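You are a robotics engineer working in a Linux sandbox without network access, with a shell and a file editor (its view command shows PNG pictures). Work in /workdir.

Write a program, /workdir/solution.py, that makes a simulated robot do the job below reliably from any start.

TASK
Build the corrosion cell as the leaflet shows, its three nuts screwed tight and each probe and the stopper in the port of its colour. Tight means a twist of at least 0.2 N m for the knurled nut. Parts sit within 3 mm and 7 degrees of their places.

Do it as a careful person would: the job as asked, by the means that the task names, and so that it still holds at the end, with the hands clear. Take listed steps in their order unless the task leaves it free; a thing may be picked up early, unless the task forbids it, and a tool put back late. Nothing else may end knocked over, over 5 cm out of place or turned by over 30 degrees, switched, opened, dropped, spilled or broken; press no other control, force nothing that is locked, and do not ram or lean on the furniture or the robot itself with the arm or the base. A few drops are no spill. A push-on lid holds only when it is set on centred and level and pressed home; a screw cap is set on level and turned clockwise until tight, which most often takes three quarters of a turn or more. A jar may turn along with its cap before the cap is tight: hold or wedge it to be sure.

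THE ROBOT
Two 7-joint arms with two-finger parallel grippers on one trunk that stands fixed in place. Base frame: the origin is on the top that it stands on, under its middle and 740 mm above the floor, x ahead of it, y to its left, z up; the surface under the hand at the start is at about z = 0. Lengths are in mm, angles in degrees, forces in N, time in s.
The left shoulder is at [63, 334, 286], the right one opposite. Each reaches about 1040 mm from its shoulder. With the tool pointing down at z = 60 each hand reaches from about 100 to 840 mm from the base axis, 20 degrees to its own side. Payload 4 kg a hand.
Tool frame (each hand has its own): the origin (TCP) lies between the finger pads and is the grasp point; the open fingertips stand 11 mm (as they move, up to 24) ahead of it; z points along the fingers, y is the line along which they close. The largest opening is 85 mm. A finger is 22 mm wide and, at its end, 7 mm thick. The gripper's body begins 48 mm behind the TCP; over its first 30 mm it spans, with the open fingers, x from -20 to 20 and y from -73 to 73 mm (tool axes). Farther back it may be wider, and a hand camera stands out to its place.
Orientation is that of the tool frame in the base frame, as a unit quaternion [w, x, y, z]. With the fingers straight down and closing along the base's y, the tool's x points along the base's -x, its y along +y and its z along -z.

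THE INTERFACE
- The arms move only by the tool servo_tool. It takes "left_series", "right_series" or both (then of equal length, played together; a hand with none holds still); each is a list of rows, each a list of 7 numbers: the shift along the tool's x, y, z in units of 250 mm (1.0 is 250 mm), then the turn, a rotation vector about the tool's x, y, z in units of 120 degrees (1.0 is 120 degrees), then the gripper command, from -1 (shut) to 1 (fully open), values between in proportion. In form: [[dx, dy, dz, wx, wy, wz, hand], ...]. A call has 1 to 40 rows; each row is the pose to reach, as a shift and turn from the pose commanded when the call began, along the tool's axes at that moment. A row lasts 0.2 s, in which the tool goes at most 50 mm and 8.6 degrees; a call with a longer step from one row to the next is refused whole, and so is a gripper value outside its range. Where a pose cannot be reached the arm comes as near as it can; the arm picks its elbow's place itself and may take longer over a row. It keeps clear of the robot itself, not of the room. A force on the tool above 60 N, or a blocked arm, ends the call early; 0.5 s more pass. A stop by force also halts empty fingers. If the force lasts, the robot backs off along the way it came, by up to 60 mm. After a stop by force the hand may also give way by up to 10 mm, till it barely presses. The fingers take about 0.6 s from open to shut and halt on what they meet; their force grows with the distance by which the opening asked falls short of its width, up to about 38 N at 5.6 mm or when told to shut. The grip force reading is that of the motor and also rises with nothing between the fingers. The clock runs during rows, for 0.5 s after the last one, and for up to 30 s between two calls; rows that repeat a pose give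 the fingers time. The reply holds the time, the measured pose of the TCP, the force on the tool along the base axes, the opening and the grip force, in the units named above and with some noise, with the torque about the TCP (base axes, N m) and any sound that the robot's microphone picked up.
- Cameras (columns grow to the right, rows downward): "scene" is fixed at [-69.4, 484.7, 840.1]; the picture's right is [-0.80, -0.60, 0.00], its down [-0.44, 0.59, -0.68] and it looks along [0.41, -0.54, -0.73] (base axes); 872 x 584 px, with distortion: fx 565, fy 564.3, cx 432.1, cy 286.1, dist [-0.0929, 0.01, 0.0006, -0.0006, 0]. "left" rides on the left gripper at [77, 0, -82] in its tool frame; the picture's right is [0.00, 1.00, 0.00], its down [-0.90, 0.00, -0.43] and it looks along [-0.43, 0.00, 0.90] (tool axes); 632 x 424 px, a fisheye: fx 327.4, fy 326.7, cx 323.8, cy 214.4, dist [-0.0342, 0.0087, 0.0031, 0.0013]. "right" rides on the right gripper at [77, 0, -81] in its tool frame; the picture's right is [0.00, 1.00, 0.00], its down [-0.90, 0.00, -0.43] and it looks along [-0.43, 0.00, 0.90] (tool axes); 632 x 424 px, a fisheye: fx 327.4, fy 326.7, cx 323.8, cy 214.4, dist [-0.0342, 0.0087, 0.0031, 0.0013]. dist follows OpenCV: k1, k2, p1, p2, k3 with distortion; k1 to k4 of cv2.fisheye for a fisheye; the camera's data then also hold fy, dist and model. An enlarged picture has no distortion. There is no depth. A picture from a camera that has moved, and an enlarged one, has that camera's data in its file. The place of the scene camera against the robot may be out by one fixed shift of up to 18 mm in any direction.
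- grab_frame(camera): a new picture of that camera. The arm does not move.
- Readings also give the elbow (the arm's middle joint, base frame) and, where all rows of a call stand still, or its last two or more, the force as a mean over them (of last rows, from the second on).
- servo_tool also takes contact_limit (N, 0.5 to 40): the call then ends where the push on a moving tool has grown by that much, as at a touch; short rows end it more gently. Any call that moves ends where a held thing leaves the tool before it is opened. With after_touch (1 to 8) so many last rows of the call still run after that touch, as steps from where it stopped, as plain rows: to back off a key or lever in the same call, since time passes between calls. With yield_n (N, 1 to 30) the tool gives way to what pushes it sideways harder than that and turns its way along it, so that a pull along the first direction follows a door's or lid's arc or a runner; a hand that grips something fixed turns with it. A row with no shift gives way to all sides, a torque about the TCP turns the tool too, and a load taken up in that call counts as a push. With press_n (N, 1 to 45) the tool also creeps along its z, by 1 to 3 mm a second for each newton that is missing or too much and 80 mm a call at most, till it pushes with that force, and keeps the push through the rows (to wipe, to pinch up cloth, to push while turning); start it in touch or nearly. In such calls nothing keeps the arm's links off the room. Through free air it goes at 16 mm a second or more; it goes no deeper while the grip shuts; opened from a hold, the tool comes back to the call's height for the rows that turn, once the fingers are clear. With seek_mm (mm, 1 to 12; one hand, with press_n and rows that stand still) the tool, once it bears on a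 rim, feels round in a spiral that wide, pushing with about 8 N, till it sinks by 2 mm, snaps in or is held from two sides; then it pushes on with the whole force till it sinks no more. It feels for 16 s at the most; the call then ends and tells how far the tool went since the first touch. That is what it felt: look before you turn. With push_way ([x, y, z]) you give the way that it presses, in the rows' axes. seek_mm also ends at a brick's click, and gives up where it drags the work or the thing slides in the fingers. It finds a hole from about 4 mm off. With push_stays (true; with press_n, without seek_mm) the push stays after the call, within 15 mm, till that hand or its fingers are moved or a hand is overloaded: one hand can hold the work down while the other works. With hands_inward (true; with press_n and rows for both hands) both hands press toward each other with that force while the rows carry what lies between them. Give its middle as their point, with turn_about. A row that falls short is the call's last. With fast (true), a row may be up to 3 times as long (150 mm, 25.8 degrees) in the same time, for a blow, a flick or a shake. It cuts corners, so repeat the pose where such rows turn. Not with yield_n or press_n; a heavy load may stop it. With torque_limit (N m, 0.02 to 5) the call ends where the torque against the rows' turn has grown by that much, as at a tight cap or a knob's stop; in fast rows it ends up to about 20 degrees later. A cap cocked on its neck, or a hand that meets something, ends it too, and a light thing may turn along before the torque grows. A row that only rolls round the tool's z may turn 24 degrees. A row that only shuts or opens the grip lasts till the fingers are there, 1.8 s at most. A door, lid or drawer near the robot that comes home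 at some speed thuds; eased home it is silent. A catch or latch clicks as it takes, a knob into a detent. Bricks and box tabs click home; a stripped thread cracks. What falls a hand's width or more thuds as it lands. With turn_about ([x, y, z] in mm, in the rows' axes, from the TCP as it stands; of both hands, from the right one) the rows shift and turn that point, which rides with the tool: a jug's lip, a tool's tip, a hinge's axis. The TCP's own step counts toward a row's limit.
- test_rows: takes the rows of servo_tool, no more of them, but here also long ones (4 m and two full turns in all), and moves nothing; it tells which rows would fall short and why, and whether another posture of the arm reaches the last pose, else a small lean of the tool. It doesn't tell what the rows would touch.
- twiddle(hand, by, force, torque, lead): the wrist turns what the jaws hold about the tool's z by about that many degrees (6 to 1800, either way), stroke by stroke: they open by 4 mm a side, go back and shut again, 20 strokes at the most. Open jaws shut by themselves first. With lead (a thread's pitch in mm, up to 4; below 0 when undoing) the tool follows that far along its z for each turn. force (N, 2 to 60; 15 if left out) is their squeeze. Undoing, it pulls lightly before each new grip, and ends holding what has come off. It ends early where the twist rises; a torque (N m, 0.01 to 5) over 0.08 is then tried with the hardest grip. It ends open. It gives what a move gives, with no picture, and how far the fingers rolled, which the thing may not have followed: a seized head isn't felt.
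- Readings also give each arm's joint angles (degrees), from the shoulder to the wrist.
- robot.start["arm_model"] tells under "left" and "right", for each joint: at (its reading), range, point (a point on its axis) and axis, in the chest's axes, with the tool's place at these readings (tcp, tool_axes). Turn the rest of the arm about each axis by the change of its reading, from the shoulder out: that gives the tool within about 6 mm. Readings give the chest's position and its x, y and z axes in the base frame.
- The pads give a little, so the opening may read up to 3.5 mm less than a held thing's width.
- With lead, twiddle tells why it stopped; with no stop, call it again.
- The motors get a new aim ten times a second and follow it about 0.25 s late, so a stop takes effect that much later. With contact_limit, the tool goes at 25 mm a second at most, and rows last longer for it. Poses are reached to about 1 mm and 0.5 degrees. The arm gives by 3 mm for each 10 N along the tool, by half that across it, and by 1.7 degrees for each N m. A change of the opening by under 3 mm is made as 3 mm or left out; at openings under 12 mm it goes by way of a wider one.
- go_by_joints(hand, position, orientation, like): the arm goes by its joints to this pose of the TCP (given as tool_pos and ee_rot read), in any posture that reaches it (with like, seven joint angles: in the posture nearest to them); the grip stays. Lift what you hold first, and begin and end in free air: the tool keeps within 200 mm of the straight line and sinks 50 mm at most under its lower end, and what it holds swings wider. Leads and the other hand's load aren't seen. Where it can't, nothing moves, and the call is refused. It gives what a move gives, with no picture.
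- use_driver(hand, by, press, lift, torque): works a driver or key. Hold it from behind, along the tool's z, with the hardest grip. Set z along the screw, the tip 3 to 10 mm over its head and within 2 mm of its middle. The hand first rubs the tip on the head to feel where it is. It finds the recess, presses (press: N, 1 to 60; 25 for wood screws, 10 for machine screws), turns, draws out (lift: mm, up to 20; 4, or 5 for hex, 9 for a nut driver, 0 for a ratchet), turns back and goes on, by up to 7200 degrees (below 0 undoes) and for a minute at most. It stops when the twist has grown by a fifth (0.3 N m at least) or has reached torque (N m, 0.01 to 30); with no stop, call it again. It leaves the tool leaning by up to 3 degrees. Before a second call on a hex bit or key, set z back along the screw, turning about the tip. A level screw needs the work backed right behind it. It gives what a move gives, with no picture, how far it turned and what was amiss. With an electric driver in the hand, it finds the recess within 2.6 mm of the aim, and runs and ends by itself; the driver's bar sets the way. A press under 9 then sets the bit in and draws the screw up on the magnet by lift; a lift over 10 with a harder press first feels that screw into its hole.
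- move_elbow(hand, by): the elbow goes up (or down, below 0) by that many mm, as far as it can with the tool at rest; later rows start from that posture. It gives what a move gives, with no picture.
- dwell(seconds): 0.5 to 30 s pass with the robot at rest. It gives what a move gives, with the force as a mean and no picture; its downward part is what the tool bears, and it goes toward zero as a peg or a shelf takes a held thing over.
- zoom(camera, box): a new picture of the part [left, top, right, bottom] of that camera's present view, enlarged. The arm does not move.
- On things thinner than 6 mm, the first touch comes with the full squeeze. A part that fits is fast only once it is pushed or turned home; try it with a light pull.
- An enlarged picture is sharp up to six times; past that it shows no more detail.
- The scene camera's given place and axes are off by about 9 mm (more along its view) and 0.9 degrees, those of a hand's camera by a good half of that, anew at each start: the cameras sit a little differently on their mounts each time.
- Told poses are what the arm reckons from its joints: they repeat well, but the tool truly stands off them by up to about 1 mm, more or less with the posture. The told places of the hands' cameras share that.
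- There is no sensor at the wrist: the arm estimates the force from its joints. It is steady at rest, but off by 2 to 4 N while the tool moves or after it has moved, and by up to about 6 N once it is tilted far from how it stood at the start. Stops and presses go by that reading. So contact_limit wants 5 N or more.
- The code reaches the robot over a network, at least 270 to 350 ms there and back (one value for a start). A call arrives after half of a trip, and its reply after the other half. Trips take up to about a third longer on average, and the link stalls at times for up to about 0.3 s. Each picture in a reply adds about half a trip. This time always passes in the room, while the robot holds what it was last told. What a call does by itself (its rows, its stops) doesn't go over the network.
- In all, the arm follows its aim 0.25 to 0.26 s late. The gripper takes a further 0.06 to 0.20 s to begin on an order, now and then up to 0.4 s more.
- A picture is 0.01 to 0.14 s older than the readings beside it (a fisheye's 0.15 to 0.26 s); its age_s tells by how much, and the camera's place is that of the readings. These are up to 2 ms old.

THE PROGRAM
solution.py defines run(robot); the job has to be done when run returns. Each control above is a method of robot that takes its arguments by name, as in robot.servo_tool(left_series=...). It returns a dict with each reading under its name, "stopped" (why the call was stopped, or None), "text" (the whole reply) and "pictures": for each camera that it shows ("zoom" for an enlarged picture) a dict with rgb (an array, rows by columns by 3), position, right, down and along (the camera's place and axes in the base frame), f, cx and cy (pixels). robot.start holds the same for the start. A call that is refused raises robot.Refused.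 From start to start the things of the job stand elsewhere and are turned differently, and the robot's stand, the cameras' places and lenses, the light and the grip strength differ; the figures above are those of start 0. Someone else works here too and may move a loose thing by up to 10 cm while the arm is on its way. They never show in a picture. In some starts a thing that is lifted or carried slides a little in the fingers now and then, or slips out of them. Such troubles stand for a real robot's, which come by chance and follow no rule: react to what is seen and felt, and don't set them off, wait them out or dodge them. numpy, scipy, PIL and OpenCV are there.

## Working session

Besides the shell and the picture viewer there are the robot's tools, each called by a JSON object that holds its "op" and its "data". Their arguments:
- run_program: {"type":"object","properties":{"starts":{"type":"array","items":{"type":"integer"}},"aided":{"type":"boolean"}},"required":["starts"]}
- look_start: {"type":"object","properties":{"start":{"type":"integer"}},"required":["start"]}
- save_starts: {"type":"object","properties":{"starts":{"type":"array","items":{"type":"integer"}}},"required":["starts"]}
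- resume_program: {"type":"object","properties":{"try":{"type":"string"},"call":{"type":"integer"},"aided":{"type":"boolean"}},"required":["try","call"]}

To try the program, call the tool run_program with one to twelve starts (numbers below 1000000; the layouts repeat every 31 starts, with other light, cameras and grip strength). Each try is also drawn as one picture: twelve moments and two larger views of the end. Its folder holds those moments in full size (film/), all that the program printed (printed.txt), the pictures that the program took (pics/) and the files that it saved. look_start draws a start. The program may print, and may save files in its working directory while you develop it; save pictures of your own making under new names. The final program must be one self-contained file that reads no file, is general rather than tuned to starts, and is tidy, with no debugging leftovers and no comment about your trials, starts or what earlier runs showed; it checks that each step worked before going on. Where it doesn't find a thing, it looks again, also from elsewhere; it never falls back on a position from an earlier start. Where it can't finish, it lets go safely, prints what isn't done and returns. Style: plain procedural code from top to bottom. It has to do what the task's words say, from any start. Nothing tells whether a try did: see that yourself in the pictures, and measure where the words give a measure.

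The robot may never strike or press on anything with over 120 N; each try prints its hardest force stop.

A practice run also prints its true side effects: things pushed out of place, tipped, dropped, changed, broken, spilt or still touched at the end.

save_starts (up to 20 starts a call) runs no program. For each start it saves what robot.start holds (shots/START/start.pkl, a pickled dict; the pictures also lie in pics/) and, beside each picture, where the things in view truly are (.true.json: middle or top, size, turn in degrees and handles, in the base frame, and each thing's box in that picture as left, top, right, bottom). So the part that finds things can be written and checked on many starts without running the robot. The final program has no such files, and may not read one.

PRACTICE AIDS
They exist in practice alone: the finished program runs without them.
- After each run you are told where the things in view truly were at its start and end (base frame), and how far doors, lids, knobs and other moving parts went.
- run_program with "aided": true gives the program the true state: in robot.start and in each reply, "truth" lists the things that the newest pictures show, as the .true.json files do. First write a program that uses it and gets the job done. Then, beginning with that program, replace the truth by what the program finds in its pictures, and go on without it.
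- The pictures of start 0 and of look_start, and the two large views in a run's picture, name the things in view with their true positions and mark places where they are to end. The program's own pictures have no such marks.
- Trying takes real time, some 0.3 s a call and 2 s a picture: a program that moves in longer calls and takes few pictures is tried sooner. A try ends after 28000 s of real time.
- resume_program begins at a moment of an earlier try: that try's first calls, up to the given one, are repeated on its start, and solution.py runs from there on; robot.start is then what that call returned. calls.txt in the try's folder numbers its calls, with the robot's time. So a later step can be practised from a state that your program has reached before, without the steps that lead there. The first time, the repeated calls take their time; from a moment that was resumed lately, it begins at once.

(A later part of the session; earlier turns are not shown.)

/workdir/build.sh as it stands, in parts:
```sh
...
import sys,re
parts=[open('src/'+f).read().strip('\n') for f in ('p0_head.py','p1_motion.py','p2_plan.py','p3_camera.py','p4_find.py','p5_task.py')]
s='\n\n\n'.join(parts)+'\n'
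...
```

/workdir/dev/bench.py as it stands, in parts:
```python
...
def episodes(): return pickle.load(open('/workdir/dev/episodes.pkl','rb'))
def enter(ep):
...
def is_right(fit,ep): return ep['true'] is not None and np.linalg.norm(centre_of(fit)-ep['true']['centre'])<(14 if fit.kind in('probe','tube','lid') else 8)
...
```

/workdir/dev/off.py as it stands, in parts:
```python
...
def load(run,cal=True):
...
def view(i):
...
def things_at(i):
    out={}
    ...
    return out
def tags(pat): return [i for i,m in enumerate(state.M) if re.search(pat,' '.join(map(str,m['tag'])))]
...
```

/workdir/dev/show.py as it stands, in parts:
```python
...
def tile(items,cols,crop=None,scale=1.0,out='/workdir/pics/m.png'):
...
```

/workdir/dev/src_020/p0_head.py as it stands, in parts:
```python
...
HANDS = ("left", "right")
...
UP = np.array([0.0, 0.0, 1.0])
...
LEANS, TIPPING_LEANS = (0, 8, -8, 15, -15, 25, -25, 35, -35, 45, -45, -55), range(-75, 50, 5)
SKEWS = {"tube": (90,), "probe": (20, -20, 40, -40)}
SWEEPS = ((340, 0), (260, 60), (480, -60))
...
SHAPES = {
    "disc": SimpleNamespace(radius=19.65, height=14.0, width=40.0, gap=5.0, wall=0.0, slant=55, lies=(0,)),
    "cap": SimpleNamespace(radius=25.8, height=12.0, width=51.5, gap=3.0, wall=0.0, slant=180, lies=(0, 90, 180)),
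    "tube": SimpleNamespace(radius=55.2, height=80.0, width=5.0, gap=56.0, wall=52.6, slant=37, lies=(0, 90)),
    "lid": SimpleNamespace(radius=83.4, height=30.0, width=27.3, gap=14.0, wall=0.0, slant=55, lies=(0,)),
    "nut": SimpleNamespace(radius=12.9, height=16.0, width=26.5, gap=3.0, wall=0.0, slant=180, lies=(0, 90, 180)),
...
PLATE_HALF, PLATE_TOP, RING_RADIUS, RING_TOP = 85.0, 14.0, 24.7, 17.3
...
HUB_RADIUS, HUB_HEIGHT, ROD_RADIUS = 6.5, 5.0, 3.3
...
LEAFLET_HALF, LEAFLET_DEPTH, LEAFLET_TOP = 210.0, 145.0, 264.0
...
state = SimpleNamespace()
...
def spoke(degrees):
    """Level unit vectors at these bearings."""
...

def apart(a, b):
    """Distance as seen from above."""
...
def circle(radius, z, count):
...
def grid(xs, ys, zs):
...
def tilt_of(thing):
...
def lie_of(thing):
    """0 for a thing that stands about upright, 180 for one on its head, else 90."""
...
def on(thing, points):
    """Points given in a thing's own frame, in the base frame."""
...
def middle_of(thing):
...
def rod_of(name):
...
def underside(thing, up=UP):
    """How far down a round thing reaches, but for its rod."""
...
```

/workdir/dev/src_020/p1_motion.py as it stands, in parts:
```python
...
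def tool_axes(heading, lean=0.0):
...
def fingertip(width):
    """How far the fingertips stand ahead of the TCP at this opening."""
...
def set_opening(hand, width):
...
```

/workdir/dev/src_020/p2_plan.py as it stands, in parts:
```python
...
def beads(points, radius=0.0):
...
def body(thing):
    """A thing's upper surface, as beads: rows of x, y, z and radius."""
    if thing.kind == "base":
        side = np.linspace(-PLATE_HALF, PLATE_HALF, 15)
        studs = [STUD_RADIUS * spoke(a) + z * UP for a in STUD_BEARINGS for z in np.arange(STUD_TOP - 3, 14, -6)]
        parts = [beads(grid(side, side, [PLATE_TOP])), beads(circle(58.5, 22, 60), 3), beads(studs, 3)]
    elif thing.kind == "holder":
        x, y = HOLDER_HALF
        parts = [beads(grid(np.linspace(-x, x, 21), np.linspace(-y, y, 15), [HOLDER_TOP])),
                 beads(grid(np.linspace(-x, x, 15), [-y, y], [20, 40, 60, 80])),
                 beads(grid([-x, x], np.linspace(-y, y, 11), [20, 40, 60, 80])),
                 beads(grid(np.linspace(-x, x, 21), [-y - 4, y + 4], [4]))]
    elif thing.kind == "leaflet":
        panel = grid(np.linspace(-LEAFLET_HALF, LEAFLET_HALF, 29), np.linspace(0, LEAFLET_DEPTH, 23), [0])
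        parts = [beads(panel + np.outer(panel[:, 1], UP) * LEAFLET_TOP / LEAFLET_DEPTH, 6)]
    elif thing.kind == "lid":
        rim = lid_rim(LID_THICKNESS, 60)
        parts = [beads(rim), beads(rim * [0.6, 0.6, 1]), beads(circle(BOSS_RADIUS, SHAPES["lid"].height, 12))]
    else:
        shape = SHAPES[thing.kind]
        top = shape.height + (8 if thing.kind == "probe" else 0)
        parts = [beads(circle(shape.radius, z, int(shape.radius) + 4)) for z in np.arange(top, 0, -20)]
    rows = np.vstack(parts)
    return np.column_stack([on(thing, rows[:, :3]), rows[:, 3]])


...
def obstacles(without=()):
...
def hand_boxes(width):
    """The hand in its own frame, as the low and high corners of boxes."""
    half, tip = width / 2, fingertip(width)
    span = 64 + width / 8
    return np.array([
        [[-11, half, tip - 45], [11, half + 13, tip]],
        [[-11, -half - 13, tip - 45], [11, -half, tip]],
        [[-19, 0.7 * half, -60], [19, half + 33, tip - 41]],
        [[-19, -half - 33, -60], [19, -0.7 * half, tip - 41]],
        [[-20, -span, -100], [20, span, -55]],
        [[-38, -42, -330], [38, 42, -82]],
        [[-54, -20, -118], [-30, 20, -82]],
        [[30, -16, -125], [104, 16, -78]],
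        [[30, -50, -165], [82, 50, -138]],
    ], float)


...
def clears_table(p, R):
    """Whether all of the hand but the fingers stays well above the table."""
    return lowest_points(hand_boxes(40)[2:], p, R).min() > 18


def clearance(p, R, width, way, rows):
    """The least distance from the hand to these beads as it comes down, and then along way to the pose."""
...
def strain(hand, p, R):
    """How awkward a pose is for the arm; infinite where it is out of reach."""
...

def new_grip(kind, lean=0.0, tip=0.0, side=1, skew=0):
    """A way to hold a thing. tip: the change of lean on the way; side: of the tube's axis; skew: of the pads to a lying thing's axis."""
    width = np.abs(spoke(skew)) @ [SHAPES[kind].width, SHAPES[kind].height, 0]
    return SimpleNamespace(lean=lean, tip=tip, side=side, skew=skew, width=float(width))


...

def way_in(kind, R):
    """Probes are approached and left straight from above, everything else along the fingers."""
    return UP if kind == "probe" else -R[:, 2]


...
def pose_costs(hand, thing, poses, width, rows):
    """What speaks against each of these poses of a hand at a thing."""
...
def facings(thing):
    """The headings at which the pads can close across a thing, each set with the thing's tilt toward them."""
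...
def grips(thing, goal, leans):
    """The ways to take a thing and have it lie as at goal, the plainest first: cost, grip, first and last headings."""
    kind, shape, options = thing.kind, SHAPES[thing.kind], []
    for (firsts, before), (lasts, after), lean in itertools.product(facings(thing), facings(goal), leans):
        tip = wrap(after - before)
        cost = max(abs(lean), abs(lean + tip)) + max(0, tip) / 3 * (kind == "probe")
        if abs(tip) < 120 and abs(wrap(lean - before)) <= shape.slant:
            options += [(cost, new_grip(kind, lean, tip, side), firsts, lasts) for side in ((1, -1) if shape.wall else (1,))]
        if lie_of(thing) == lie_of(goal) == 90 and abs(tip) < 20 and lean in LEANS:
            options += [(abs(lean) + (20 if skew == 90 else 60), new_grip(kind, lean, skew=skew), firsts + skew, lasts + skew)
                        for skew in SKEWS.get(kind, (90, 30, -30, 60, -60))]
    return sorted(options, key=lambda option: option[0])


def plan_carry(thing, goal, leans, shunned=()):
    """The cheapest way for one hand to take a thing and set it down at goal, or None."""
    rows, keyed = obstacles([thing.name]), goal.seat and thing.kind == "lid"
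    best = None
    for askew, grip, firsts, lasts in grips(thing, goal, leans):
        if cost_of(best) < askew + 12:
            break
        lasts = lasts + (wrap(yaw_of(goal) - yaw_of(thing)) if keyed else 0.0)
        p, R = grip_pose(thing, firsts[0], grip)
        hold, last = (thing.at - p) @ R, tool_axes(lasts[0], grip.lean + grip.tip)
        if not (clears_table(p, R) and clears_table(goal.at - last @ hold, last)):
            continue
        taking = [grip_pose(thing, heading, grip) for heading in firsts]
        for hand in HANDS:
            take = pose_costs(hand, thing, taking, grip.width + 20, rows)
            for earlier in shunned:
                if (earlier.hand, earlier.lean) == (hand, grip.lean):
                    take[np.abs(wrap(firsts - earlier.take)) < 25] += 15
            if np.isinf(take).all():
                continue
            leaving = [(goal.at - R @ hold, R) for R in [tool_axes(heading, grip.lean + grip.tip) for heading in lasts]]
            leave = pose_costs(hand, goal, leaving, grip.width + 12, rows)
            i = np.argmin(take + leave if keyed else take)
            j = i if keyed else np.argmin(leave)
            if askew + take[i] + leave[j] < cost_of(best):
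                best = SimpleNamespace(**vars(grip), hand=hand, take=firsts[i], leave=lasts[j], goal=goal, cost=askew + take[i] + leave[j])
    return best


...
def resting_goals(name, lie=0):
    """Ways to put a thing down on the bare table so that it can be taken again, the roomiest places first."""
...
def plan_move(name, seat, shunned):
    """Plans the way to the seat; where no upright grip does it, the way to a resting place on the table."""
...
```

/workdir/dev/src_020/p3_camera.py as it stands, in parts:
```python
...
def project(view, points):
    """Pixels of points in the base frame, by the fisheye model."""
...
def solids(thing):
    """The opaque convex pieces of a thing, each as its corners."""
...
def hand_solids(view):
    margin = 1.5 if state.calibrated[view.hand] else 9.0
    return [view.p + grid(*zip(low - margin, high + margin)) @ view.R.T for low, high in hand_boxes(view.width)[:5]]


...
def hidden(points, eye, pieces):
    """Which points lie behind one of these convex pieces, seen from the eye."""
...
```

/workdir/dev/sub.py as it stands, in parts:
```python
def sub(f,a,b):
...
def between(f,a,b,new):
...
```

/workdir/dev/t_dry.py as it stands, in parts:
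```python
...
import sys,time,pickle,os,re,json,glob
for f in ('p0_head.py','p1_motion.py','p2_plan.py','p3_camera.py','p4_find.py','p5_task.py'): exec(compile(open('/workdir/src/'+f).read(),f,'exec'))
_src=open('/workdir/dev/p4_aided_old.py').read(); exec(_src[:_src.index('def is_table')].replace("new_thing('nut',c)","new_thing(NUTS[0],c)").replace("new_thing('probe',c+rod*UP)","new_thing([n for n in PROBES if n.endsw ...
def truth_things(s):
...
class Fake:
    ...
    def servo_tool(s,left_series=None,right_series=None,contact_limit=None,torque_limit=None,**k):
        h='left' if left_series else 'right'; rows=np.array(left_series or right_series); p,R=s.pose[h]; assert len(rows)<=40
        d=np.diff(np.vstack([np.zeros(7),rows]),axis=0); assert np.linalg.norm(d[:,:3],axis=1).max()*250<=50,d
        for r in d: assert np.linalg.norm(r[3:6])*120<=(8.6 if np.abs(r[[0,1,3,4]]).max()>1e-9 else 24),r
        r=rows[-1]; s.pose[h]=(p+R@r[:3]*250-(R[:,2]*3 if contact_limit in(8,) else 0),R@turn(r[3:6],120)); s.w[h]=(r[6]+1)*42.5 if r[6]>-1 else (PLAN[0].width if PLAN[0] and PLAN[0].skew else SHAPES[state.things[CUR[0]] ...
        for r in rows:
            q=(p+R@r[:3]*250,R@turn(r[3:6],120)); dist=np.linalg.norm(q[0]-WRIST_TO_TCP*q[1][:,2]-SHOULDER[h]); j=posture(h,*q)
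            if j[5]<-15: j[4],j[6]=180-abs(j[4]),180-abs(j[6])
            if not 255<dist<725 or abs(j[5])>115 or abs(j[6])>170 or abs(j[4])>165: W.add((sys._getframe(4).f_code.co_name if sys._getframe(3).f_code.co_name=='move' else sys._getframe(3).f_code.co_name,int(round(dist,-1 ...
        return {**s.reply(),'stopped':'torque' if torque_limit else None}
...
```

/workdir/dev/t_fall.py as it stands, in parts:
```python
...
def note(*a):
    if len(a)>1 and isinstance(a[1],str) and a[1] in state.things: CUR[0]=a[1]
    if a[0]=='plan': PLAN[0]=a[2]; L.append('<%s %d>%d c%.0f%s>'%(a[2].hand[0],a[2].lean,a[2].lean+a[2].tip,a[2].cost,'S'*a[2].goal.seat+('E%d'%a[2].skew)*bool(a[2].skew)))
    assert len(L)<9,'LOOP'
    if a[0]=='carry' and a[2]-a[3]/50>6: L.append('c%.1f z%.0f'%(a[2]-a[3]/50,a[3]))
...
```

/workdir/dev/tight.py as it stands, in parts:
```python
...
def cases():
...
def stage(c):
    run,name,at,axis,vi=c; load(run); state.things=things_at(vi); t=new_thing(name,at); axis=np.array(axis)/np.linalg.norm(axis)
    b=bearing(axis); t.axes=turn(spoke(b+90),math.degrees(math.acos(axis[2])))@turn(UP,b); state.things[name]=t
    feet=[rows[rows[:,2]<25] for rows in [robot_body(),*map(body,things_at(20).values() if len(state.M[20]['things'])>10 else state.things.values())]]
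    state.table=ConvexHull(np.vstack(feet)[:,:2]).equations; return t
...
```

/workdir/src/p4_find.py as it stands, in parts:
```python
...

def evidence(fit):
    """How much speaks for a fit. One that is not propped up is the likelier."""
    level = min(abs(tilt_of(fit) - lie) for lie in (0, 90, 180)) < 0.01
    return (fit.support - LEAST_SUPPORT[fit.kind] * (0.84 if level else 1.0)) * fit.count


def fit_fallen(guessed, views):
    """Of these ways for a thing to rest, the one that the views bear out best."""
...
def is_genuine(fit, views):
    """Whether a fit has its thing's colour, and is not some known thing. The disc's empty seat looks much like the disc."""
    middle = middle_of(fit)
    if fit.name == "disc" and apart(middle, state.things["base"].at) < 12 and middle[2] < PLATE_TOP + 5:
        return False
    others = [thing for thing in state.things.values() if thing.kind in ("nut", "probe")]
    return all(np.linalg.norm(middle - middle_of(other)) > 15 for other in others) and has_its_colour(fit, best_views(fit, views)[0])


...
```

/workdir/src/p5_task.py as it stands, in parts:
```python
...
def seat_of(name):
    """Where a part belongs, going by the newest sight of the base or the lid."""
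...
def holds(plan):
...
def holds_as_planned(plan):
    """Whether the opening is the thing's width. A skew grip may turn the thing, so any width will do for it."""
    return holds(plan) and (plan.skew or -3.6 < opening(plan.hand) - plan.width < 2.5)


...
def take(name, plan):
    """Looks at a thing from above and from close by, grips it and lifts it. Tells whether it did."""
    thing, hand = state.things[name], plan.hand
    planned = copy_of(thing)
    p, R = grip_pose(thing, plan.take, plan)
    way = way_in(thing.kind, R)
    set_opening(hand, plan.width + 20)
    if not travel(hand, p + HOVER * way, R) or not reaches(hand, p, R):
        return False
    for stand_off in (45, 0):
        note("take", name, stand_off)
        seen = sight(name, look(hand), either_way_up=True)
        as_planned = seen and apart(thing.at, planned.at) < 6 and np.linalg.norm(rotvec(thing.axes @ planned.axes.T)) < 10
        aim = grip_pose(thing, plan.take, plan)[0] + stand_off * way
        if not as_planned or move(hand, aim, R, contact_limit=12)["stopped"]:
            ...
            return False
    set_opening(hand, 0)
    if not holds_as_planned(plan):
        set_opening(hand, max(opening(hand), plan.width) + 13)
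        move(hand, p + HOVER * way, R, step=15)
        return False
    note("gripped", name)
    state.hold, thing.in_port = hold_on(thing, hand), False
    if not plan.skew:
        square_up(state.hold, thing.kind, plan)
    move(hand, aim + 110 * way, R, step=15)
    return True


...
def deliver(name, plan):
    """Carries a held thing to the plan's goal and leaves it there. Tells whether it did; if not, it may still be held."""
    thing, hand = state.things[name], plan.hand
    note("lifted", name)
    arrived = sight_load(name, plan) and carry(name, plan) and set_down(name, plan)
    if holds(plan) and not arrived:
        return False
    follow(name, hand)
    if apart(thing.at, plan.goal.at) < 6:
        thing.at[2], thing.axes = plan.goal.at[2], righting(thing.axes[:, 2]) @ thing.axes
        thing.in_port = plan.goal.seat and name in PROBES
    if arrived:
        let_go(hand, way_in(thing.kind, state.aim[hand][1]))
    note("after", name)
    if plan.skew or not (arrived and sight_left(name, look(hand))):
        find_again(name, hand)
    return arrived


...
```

View /workdir/pics/m.png

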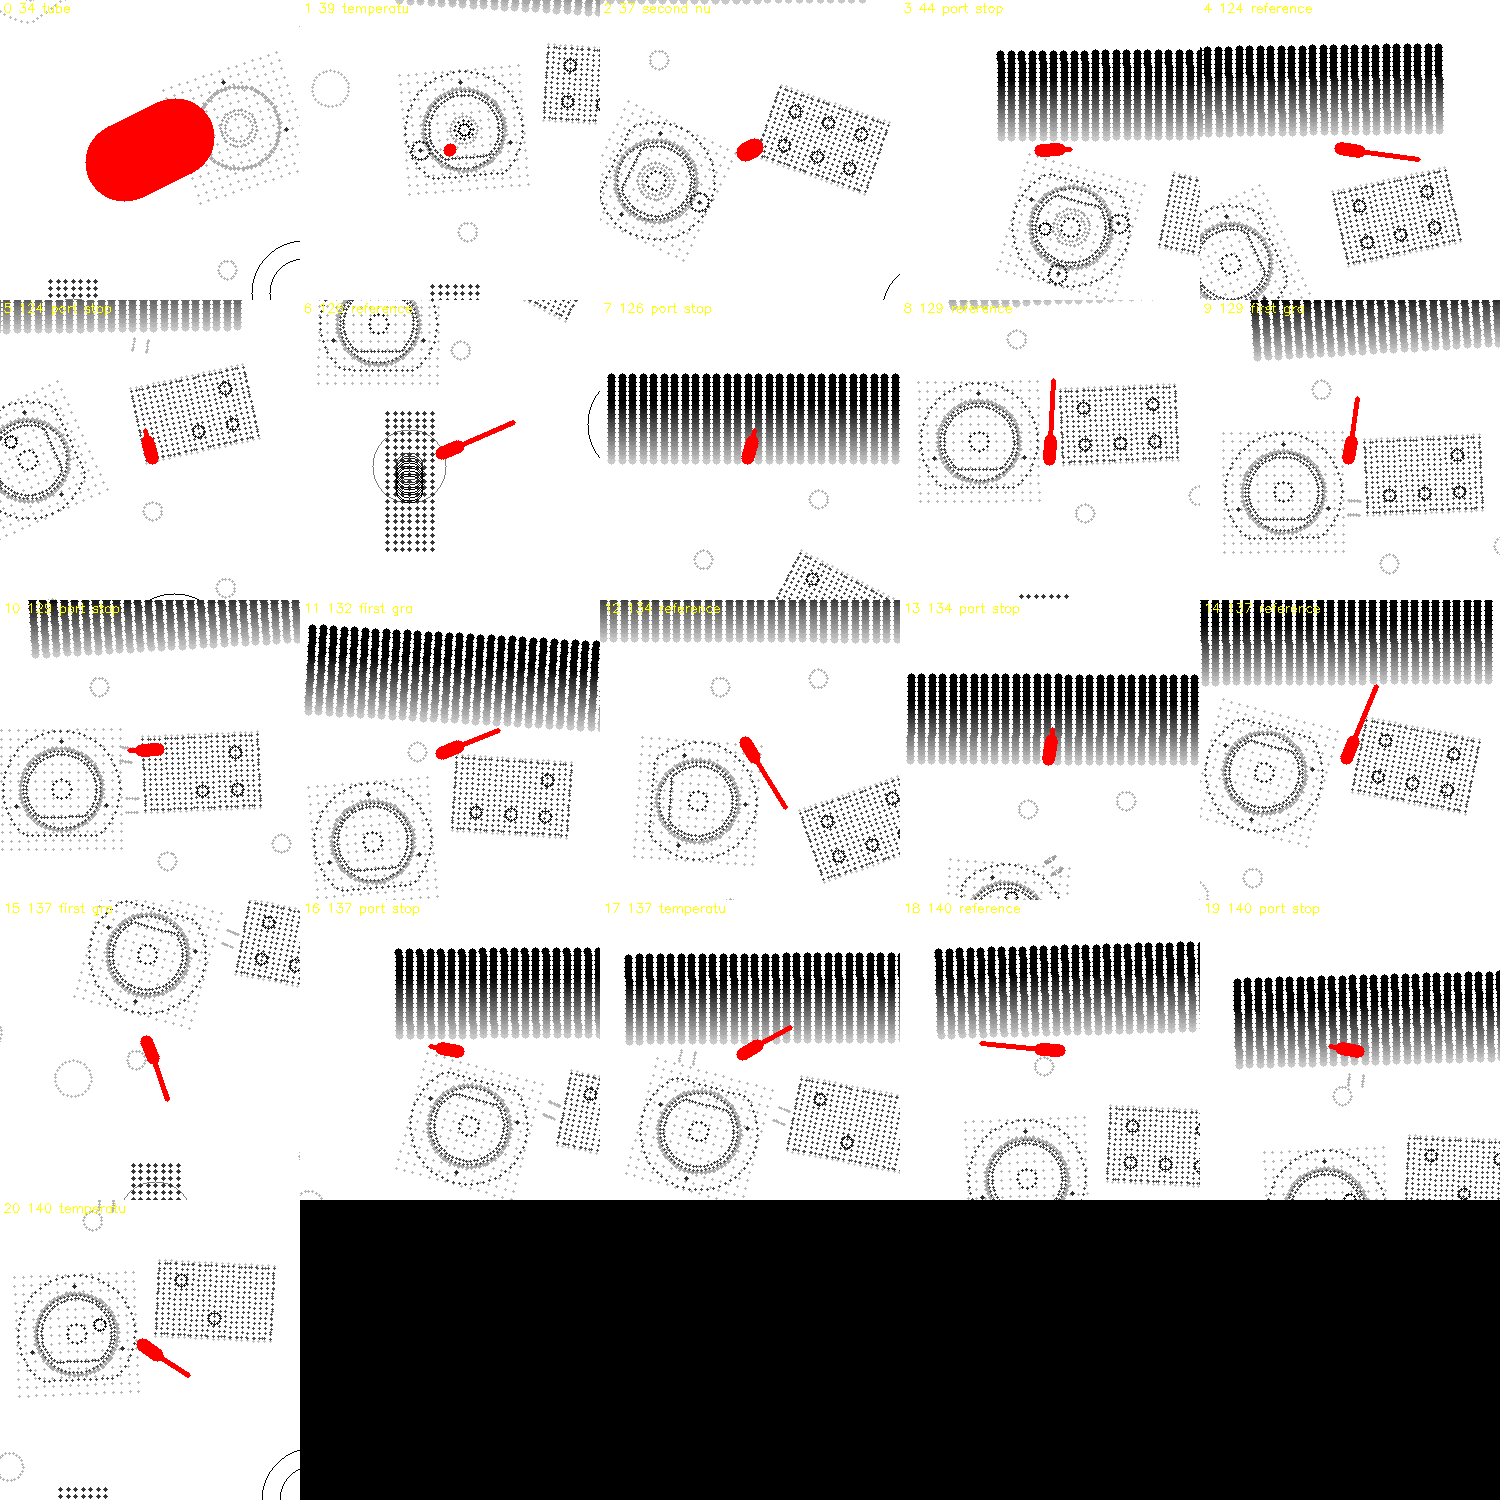

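```bash
cd /workdir && cat > /tmp/e4.py <<'EOF'
import sys; sys.path.insert(0,'/workdir/dev')
from sub import *
between('p2_plan.py','def new_grip(','def way_in','''def new_grip(kind, lean=0.0, tip=0.0, side=1):
    """A way to hold a thing. tip: the change of lean on the way; side: of the tube's axis."""
    return SimpleNamespace(lean=lean, tip=tip, side=side, width=SHAPES[kind].width, makeshift=False)


def makeshift_grips(thing, lean):
    """Ways to get a lying thing out of a tight place: the pads skew to its axis, or on its rod. along: where on its axis."""
    shape, rod = SHAPES[thing.kind], rod_of(thing.name)
    ways = [(skew, shape.height / 2, np.abs(spoke(skew)) @ [shape.width, shape.height, 0]) for skew in SKEWS.get(thing.kind, SKEWS[None])]
    ways += [(skew, -along, 2 * ROD_RADIUS + 0.4 * abs(skew)) for along in np.arange(rod - 8, 12, -20) for skew in (0, 20, -20)]
    ways += [(90, (shape.height - rod) / 2, shape.height + rod)] if 0 < rod < 30 else []
    return [SimpleNamespace(lean=lean, tip=0.0, side=1, width=float(width), makeshift=True, skew=skew, along=along) for skew, along, width in ways]


def grip_pose(thing, heading, grip):
    """Where the tool stands when it holds a thing, the pads clear of what it rests on now and after the tip."""
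    shape, R, axis = SHAPES[thing.kind], tool_axes(heading, grip.lean), thing.axes[:, 2]
    gap = 3.0 if thing.kind == "disc" and grip.lean else shape.gap
    pad, on_rod = np.array([11 * R[:, 0], 8 * R[:, 2]]), grip.makeshift and grip.along < 0
    if grip.makeshift:
        pinch = on(thing, grip.along * UP) - (shape.radius - 12) * R[:, 2]
    else:
        pinch = thing.at + grip.side * shape.wall * R[:, 1] + (gap + np.abs(pad @ axis).sum()) * axis
    for up in (UP, R @ tool_axes(heading, grip.lean + grip.tip)[2]):
        floor = on(thing, -rod_of(thing.name) * UP) @ up - 2 if on_rod else underside(thing, up) + 2.5
        pinch = pinch + max(0.0, floor + np.abs(pad @ up).sum() - pinch @ up) * up
    return pinch - (fingertip(grip.width) - 8) * R[:, 2], R


''')
sub('p2_plan.py','''            options += [(abs(lean) + (20 if skew == 90 else 60), new_grip(kind, lean, skew=skew), firsts + skew, lasts + skew)
                        for skew in SKEWS.get(kind, (90, 30, -30, 60, -60))]''','''            options += [(abs(lean) + (20 if grip.skew == 90 else 60), grip, firsts + grip.skew, lasts + grip.skew)
                        for grip in makeshift_grips(thing, lean)]''')
sub('p0_head.py','SKEWS = {"tube": (90,), "probe": (20, -20, 40, -40)}','SKEWS = {"tube": (90,), "probe": (20, -20, 40, -40), "cap": (90, 30, -30, 60, -60), "nut": (90, 30, -30, 60, -60)}')
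sub('p2_plan.py','SKEWS.get(thing.kind, SKEWS[None])','SKEWS.get(thing.kind, ())')
sub('p5_task.py','''A skew grip may turn the thing, so any width will do for it."""
    return holds(plan) and (plan.skew or''','''A makeshift grip may turn the thing, so any width will do for it."""
    return holds(plan) and (plan.makeshift or''')
sub('p5_task.py','    if not plan.skew:\n','    if not plan.makeshift:\n')
sub('p5_task.py','    if plan.skew or not (arrived','    if plan.makeshift or not (arrived')
EOF
python3 /tmp/e4.py; grep -n "skew" src/*.py | cut -c1-120; sed -i 's/PLAN\[0\]\.skew/PLAN[0].makeshift/' dev/t_dry.py; sed -i "s/('E%d'%a\[2\].skew)\*bool(a\[2\].skew)/('E%d,%d'%(a[2].skew,a[2].along) if a[2].makeshift else '')/" dev/t_fall.py
cat > dev/t_tight.py <<'EOF'
from tight import *
exec(compile(open('/workdir/src/p5_task.py').read(),'p5','exec'))
C=cases()
for k in map(int,sys.argv[1:]):
    t=stage(C[k]); state.things={n:x for n,x in state.things.items() if not (x.kind=='nut' and x.at[2]<50 and t.kind=='probe')}; state.studs={t.name:90}; t0=time.time()
    p=plan_move(t.name,seat_of(t.name),())
    print(k,t.name[:9],'%.0fs'%(time.time()-t0),p and (p.hand,p.lean,round(p.tip),round(p.cost),p.makeshift and (p.skew,p.along)),flush=True)
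EOF
export OMP_NUM_THREADS=1 OPENBLAS_NUM_THREADS=1; cd dev; (timeout 560 python3 t_tight.py 2 3 4 6 8 9 11 > /tmp/s0.txt 2>&1 &); timeout 560 python3 t_tight.py 12 14 15 16 17 18 20 > /tmp/s1.txt 2>&1; sleep 20; cat /tmp/s0.txt /tmp/s1.txt
```

```text
src/p2_plan.py:121:    """Ways to get a lying thing out of a tight place: the pads skew to its axis, or on its rod. alon
src/p2_plan.py:123:    ways = [(skew, shape.height / 2, np.abs(spoke(skew)) @ [shape.width, shape.height, 0]) for skew i
src/p2_plan.py:124:    ways += [(skew, -along, 2 * ROD_RADIUS + 0.4 * abs(skew)) for along in np.arange(rod - 8, 12, -20
src/p2_plan.py:126:    return [SimpleNamespace(lean=lean, tip=0.0, side=1, width=float(width), makeshift=True, skew=skew
src/p2_plan.py:182:            options += [(abs(lean) + (20 if grip.skew == 90 else 60), grip, firsts + grip.skew, lasts
src/p2_plan.py:191:    for askew, grip, firsts, lasts in grips(thing, goal, leans):
src/p2_plan.py:192:        if cost_of(best) < askew + 12:
src/p2_plan.py:211:            if askew + take[i] + leave[j] < cost_of(best):
src/p2_plan.py:212:                best = SimpleNamespace(**vars(grip), hand=hand, take=firsts[i], leave=lasts[j], goal=
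src/p5_task.py:340:    """Runs all three nuts down to just short of the lid, so that it is not pulled askew, then tighte
2 second nu 34s None
3 port stop 27s None
4 reference 0s None
6 reference 0s None
8 reference 10s None
9 first gra 8s ('right', 0, 0, 77, (20, np.float64(-54.0)))
11 first gra 29s None
12 reference 0s None
14 reference 10s ('right', -15, 0, 172, (0, np.float64(-58.0)))
15 first gra 0s ('left', 5, -5, 15, False)
16 port stop 28s None
17 temperatu 26s None
18 reference 13s None
20 temperatu 9s ('left', 15, 0, 83, (-20, np.float64(-46.0)))
```

```bash
cd /workdir/dev; python3 - <<'EOF'
s=open('tight.py').read()
s=s.replace("things_at(20).values() if len(state.M[20]['things'])>10 else state.things.values()","things_at(tags('^take')[0]).values()")
open('tight.py','w').write(s)
EOF
cat > /tmp/t2.py <<'EOF'
import sys; sys.path.insert(0,'/workdir/dev')
from tight import *
C=cases()
for k in map(int,sys.argv[1:]):
    t=stage(C[k]); state.things={n:x for n,x in state.things.items() if not (x.kind=='nut' and x.at[2]<50 and t.kind=='probe')}
    rows=obstacles([t.name]); rows=rows[np.hypot(*(rows[:,:2]-t.at[:2]).T)<450]; out=[]
    for firsts,before in facings(t):
        for lean in LEANS:
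            for g in [new_grip(t.kind,lean)]+makeshift_grips(t,lean):
                p,R=grip_pose(t,firsts[0]+(g.skew if g.makeshift else 0),g)
                if not clears_table(p,R): continue
                st=min(strain(h,p,R) for h in HANDS)
                if st<1e9:
                    for m in (20,10): out.append((m,round(clearance(p,R,g.width+m,way_in(t.kind,R),rows),1),lean,g.makeshift and (g.skew,int(g.along)),round(st)))
    print(k,t.name[:9],t.at.round(),len(resting_goals(t.name,90)),[max([o for o in out if o[0]==m],key=lambda o:o[1],default=None) for m in (20,10)])
EOF
python3 /tmp/t2.py 2 3 4 6 8 11 12 14 16 17 18 | sed 's/np.float64//g'
```

```text
2 second nu [297. -73.  13.] 64 [(20, (0.0), 0, False, 1), (10, (0.0), 0, False, 1)]
3 port stop [489.  28.   8.] 64 [(20, (0.0), 0, (90, 5), 7), (10, (0.0), 0, (90, 5), 7)]
4 reference [ 487. -305.    8.] 16 [(20, (0.0), 0, (0, -78), 2), (10, (0.0), 0, (0, -78), 2)]
6 reference [ 29. -69.  10.] 8 [(20, (35.7), -8, (20, -78), 1), (10, (35.7), -8, (20, -78), 1)]
8 reference [298. -10.  10.] 8 [(20, (0.0), 0, (0, -78), 5), (10, (0.0), 0, (0, -78), 5)]
11 first gra [ 434. -136.   10.] 40 [(20, (2.1), 8, (-40, 13), 0), (10, (2.6), 15, (-40, 13), 0)]
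12 reference [ 341. -121.   23.] 8 [(20, (1.1), 35, (-40, 13), 0), (10, (1.5), 35, (-40, 13), 0)]
14 reference [ 421. -116.    9.] 16 [(20, (3.6), -15, (0, -58), 22), (10, (3.6), -15, (0, -58), 22)]
16 port stop [488.  52.   8.] 64 [(20, (-3.0), -15, (90, 5), 1), (10, (-3.0), -15, (90, 5), 1)]
17 temperatu [499. -72.   9.] 56 [(20, (-3.0), 35, (40, 13), 4), (10, (-3.5), -55, (40, 13), 70)]
18 reference [484.  -9.  10.] 32 [(20, (-3.6), 35, (-40, 13), 2), (10, (-0.1), -45, (-40, 13), 7)]
```

```bash
cd /workdir/dev; cat > /tmp/v2.py <<'EOF'
import sys; sys.path.insert(0,'/workdir/dev')
from tight import *
C=cases(); items=[]
for k in (3,4,16,17,18):
    t=stage(C[k]); vi=C[k][4]; L=state.things['leaflet']
    for i in (vi,vi-1):
        v=view(i); c=project(v,middle_of(t)); s=3.0; A=np.array([[s,0,150-s*c[0]],[0,s,150-s*c[1]]])
        im=cv2.warpAffine(v.picture['rgb'][...,::-1].copy(),A,(300,300),flags=cv2.INTER_CUBIC)
        for q in project(v,on(L,grid(np.arange(-210,211,6),[0],[0])))@A[:,:2].T+A[:,2]: cv2.circle(im,tuple(np.rint(q).astype(int)),1,(255,0,255),-1)
        items.append((im,'%d y=%.0f'%(k,((middle_of(t)-L.at)@L.axes)[1])))
tile(items,5)
EOF
python3 /tmp/v2.py
```

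```text
(no output)
```

View /workdir/pics/m.png

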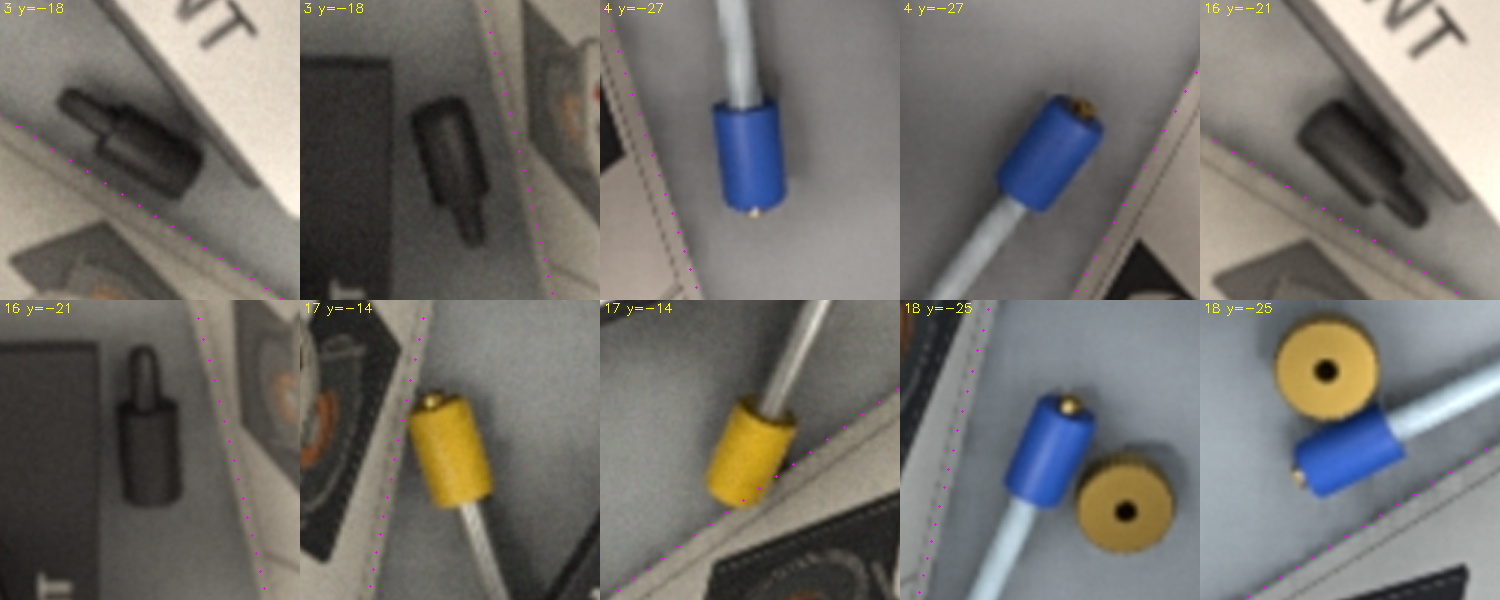

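```bash
cd /workdir && cat > /tmp/e5.py <<'EOF'
import sys; sys.path.insert(0,'/workdir/dev')
from sub import *
sub('p2_plan.py','''        [[-11, half, tip - 45], [11, half + 13, tip]],
        [[-11, -half - 13, tip - 45], [11, -half, tip]],
''','''        [[-11, half, tip - 12], [11, half + 8, tip]],
        [[-11, -half - 8, tip - 12], [11, -half, tip]],
        [[-11, half, tip - 45], [11, half + 13, tip - 12]],
        [[-11, -half - 13, tip - 45], [11, -half, tip - 12]],
''')
sub('p2_plan.py','hand_boxes(40)[2:]','hand_boxes(40)[4:]')
sub('p3_camera.py','hand_boxes(view.width)[:5]','hand_boxes(view.width)[:7]')
sub('p2_plan.py','''panel = grid(np.linspace(-LEAFLET_HALF, LEAFLET_HALF, 29), np.linspace(0, LEAFLET_DEPTH, 23), [0])
        parts = [beads(panel + np.outer(panel[:, 1], UP) * LEAFLET_TOP / LEAFLET_DEPTH, 6)]''','''panel = grid(np.linspace(-LEAFLET_HALF, LEAFLET_HALF, 29), np.linspace(0, LEAFLET_DEPTH, 23), [0])
        parts = [beads(panel + np.outer(panel[:, 1], UP) * LEAFLET_TOP / LEAFLET_DEPTH, 2 + 4 * panel[:, 1] / LEAFLET_DEPTH)]''')
sub('p2_plan.py','''    """A way to hold a thing. tip: the change of lean on the way; side: of the tube's axis."""
    return SimpleNamespace(lean=lean, tip=tip, side=side, width=SHAPES[kind].width, makeshift=False)''','''    """A way to hold a thing. tip: the change of lean on the way; side: of the tube's axis; play: of the open fingers."""
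    return SimpleNamespace(lean=lean, tip=tip, side=side, width=SHAPES[kind].width, play=20.0, makeshift=False)''')
sub('p2_plan.py','''    return [SimpleNamespace(lean=lean, tip=0.0, side=1, width=float(width), makeshift=True, skew=skew, along=along) for skew, along, width in ways]''',
'''    return [SimpleNamespace(lean=lean, tip=0.0, side=1, width=float(width), play=11.0, makeshift=True, skew=skew, along=along)
            for skew, along, width in ways]''')
sub('p2_plan.py','pose_costs(hand, thing, taking, grip.width + 20, rows)','pose_costs(hand, thing, taking, grip.width + grip.play, rows)')
sub('p5_task.py','set_opening(hand, plan.width + 20)','set_opening(hand, plan.width + plan.play)')
sub('p0_head.py','"probe": (20, -20, 40, -40)','"probe": (0, 20, -20, 40, -40)')
sub('p4_find.py','''def evidence(fit):
    """How much speaks for a fit. One that is not propped up is the likelier."""
''','''def is_buried(thing):
    """Whether a thing would be inside the holder or the leaflet, but for a rod in its hole."""
    points = np.array([middle_of(thing), on(thing, -rod_of(thing.name) * UP) if lie_of(thing) == 90 else middle_of(thing)])
    return hidden(points, 1e6 * UP, [solids(state.things[name])[0] for name in ("holder", "leaflet")]).any()


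def evidence(fit):
    """How much speaks for a fit. One that is not propped up is the likelier."""
    if is_buried(fit):
        return -math.inf
''')
sub('p4_find.py','''    middle = middle_of(fit)
    if fit.name == "disc" and apart(middle, state.things["base"].at) < 12 and middle[2] < PLATE_TOP + 5:
''','''    middle = middle_of(fit)
    if is_buried(fit) or (fit.name == "disc" and apart(middle, state.things["base"].at) < 12 and middle[2] < PLATE_TOP + 5):
''')
EOF
python3 /tmp/e5.py; ./build.sh dev; export OMP_NUM_THREADS=1 OPENBLAS_NUM_THREADS=1; cd dev; cat > t_close.py <<'EOF'
# close stage on the logged episodes: all views, at the candidate next to the truth and at the other spots that were visited
from bench import *
E=episodes(); R={}
for f in glob.glob('/tmp/rough_*.pkl'): R.update(pickle.load(open(f,'rb')))
for k in map(int,sys.argv[1:]):
    ep=E[k]; enter(ep); views=[view(i) for i in ep['ids'][:9]]; out=[]
    for r in sorted(R[k],key=lambda r:-r['score']*r['fit'].support**2*r['fit'].count**.5*(0.2+r['gen']))[:3]:
        f=fit_fallen(r['g'],views); out.append('%s%s t%d %.2f/%d %s e%.0f'%('*'*int(is_right(f,ep)),middle_of(f).round().astype(int).tolist(),tilt_of(f),f.support,f.count,'GN'[not is_genuine(f,views)],evidence(f)))
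    print(k,ep['name'][:9],ep['true']['centre'],ep['true']['tilt'],'|',' | '.join(out),flush=True)
EOF
(timeout 560 python3 t_tight.py 2 3 4 6 8 9 11 12 14 16 18 20 > /tmp/s0.txt 2>&1 &); timeout 500 python3 t_close.py 167 127 138 143 159 150 153 157 160 144 176 73 70; sleep 100; cat /tmp/s0.txt | sed 's/np.float64//g'
```

```text
1866 solution.py
167 temperatu [480.0, -39.0, 13.0] 97 | *[493, -62, 10] t96 0.67/252 G e67 | [499, -49, 67] t0 0.21/154 N e-19 | [408, -16, 108] t89 0.36/275 G e5
127 port stop [351.0, -295.0, 121.0] 0 | *[350, -295, 129] t0 0.75/141 G e58 | [349, -298, 108] t90 0.30/191 G e-7 | [350, -295, 113] t0 0.33/141 G e-0
138 port stop [254.0, -70.0, 21.0] 0 | [277, 119, 22] t90 0.27/208 G e-15 | [276, 115, 23] t94 0.27/178 G e-24 | [745, 286, 8] t90 0.49/83 G e12
143 port stop [317.0, 61.0, 113.0] 90 | *[318, 54, 114] t99 0.50/206 G e21 | [357, -22, 29] t0 0.38/106 G e4 | *[321, 60, 129] t0 0.25/154 N e-14
159 port stop [229.0, -132.0, 21.0] 0 | [231, -127, 8] t90 0.33/120 G e-1 | [243, -128, 8] t90 0.27/111 G e-7 | [202, -76, 22] t90 0.14/185 G e-36
150 reference [321.0, -63.0, 152.0] 21 | *[321, -65, 199] t0 0.41/125 N e9 | [330, -107, 26] t82 0.44/120 N e5 | [317, -112, 8] t90 0.37/102 N e4
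153 temperatu [234.0, -169.0, 42.0] 0 | *[233, -169, 67] t0 0.88/154 G e84 | [270, -1, 108] t85 0.34/164 G e-10 | [279, -22, 167] t0 0.20/155 N e-21
157 first gra [224.0, -84.0, 150.0] 1 | *[224, -84, 175] t0 0.38/154 G e6 | [248, -50, 108] t90 0.27/203 G e-13 | [233, -336, 113] t0 0.76/131 N e55
160 temperatu [318.0, -60.0, 146.0] 0 | *[318, -60, 167] t0 0.37/155 G e6 | [305, -70, 112] t90 0.24/274 N e-25 | [300, -25, 108] t90 0.28/222 G e-12
144 temperatu [286.0, 47.0, 146.0] 0 | *[286, 46, 171] t0 0.69/152 G e55 | [280, 112, 108] t90 0.31/271 N e-7 | [290, 63, 113] t90 0.35/210 N e-11
176 first nut [484.0, -31.0, 14.0] 90 | [274, 27, 108] t180 0.60/166 G e35 | [274, 27, 108] t180 0.65/120 G e31 | *[485, -31, 13] t90 0.64/202 N e50
73 disc [298.0, 108.0, 14.0] 24 | *[298, 107, 15] t24 0.74/243 G e78 | [377, 13, 19] t7 0.50/249 N e20 | [484, 363, 17] t0 0.28/277 G e-20
70 disc [315.0, -144.0, 15.0] 155 | [280, -38, 19] t7 0.48/192 N e11 | *[315, -143, 15] t25 0.68/238 G e63 | [208, -433, 10] t10 0.70/17 G e5
2 second nu 36s None
3 port stop 34s None
4 reference 16s None
6 reference 2s ('left', 0, 0, 66, (0, (-78.0)))
8 reference 13s None
9 first gra 7s ('right', 0, 0, 77, (20, (-54.0)))
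11 first gra 6s ('right', 15, 0, 89, (-40, 13.0))
12 reference 6s None
```

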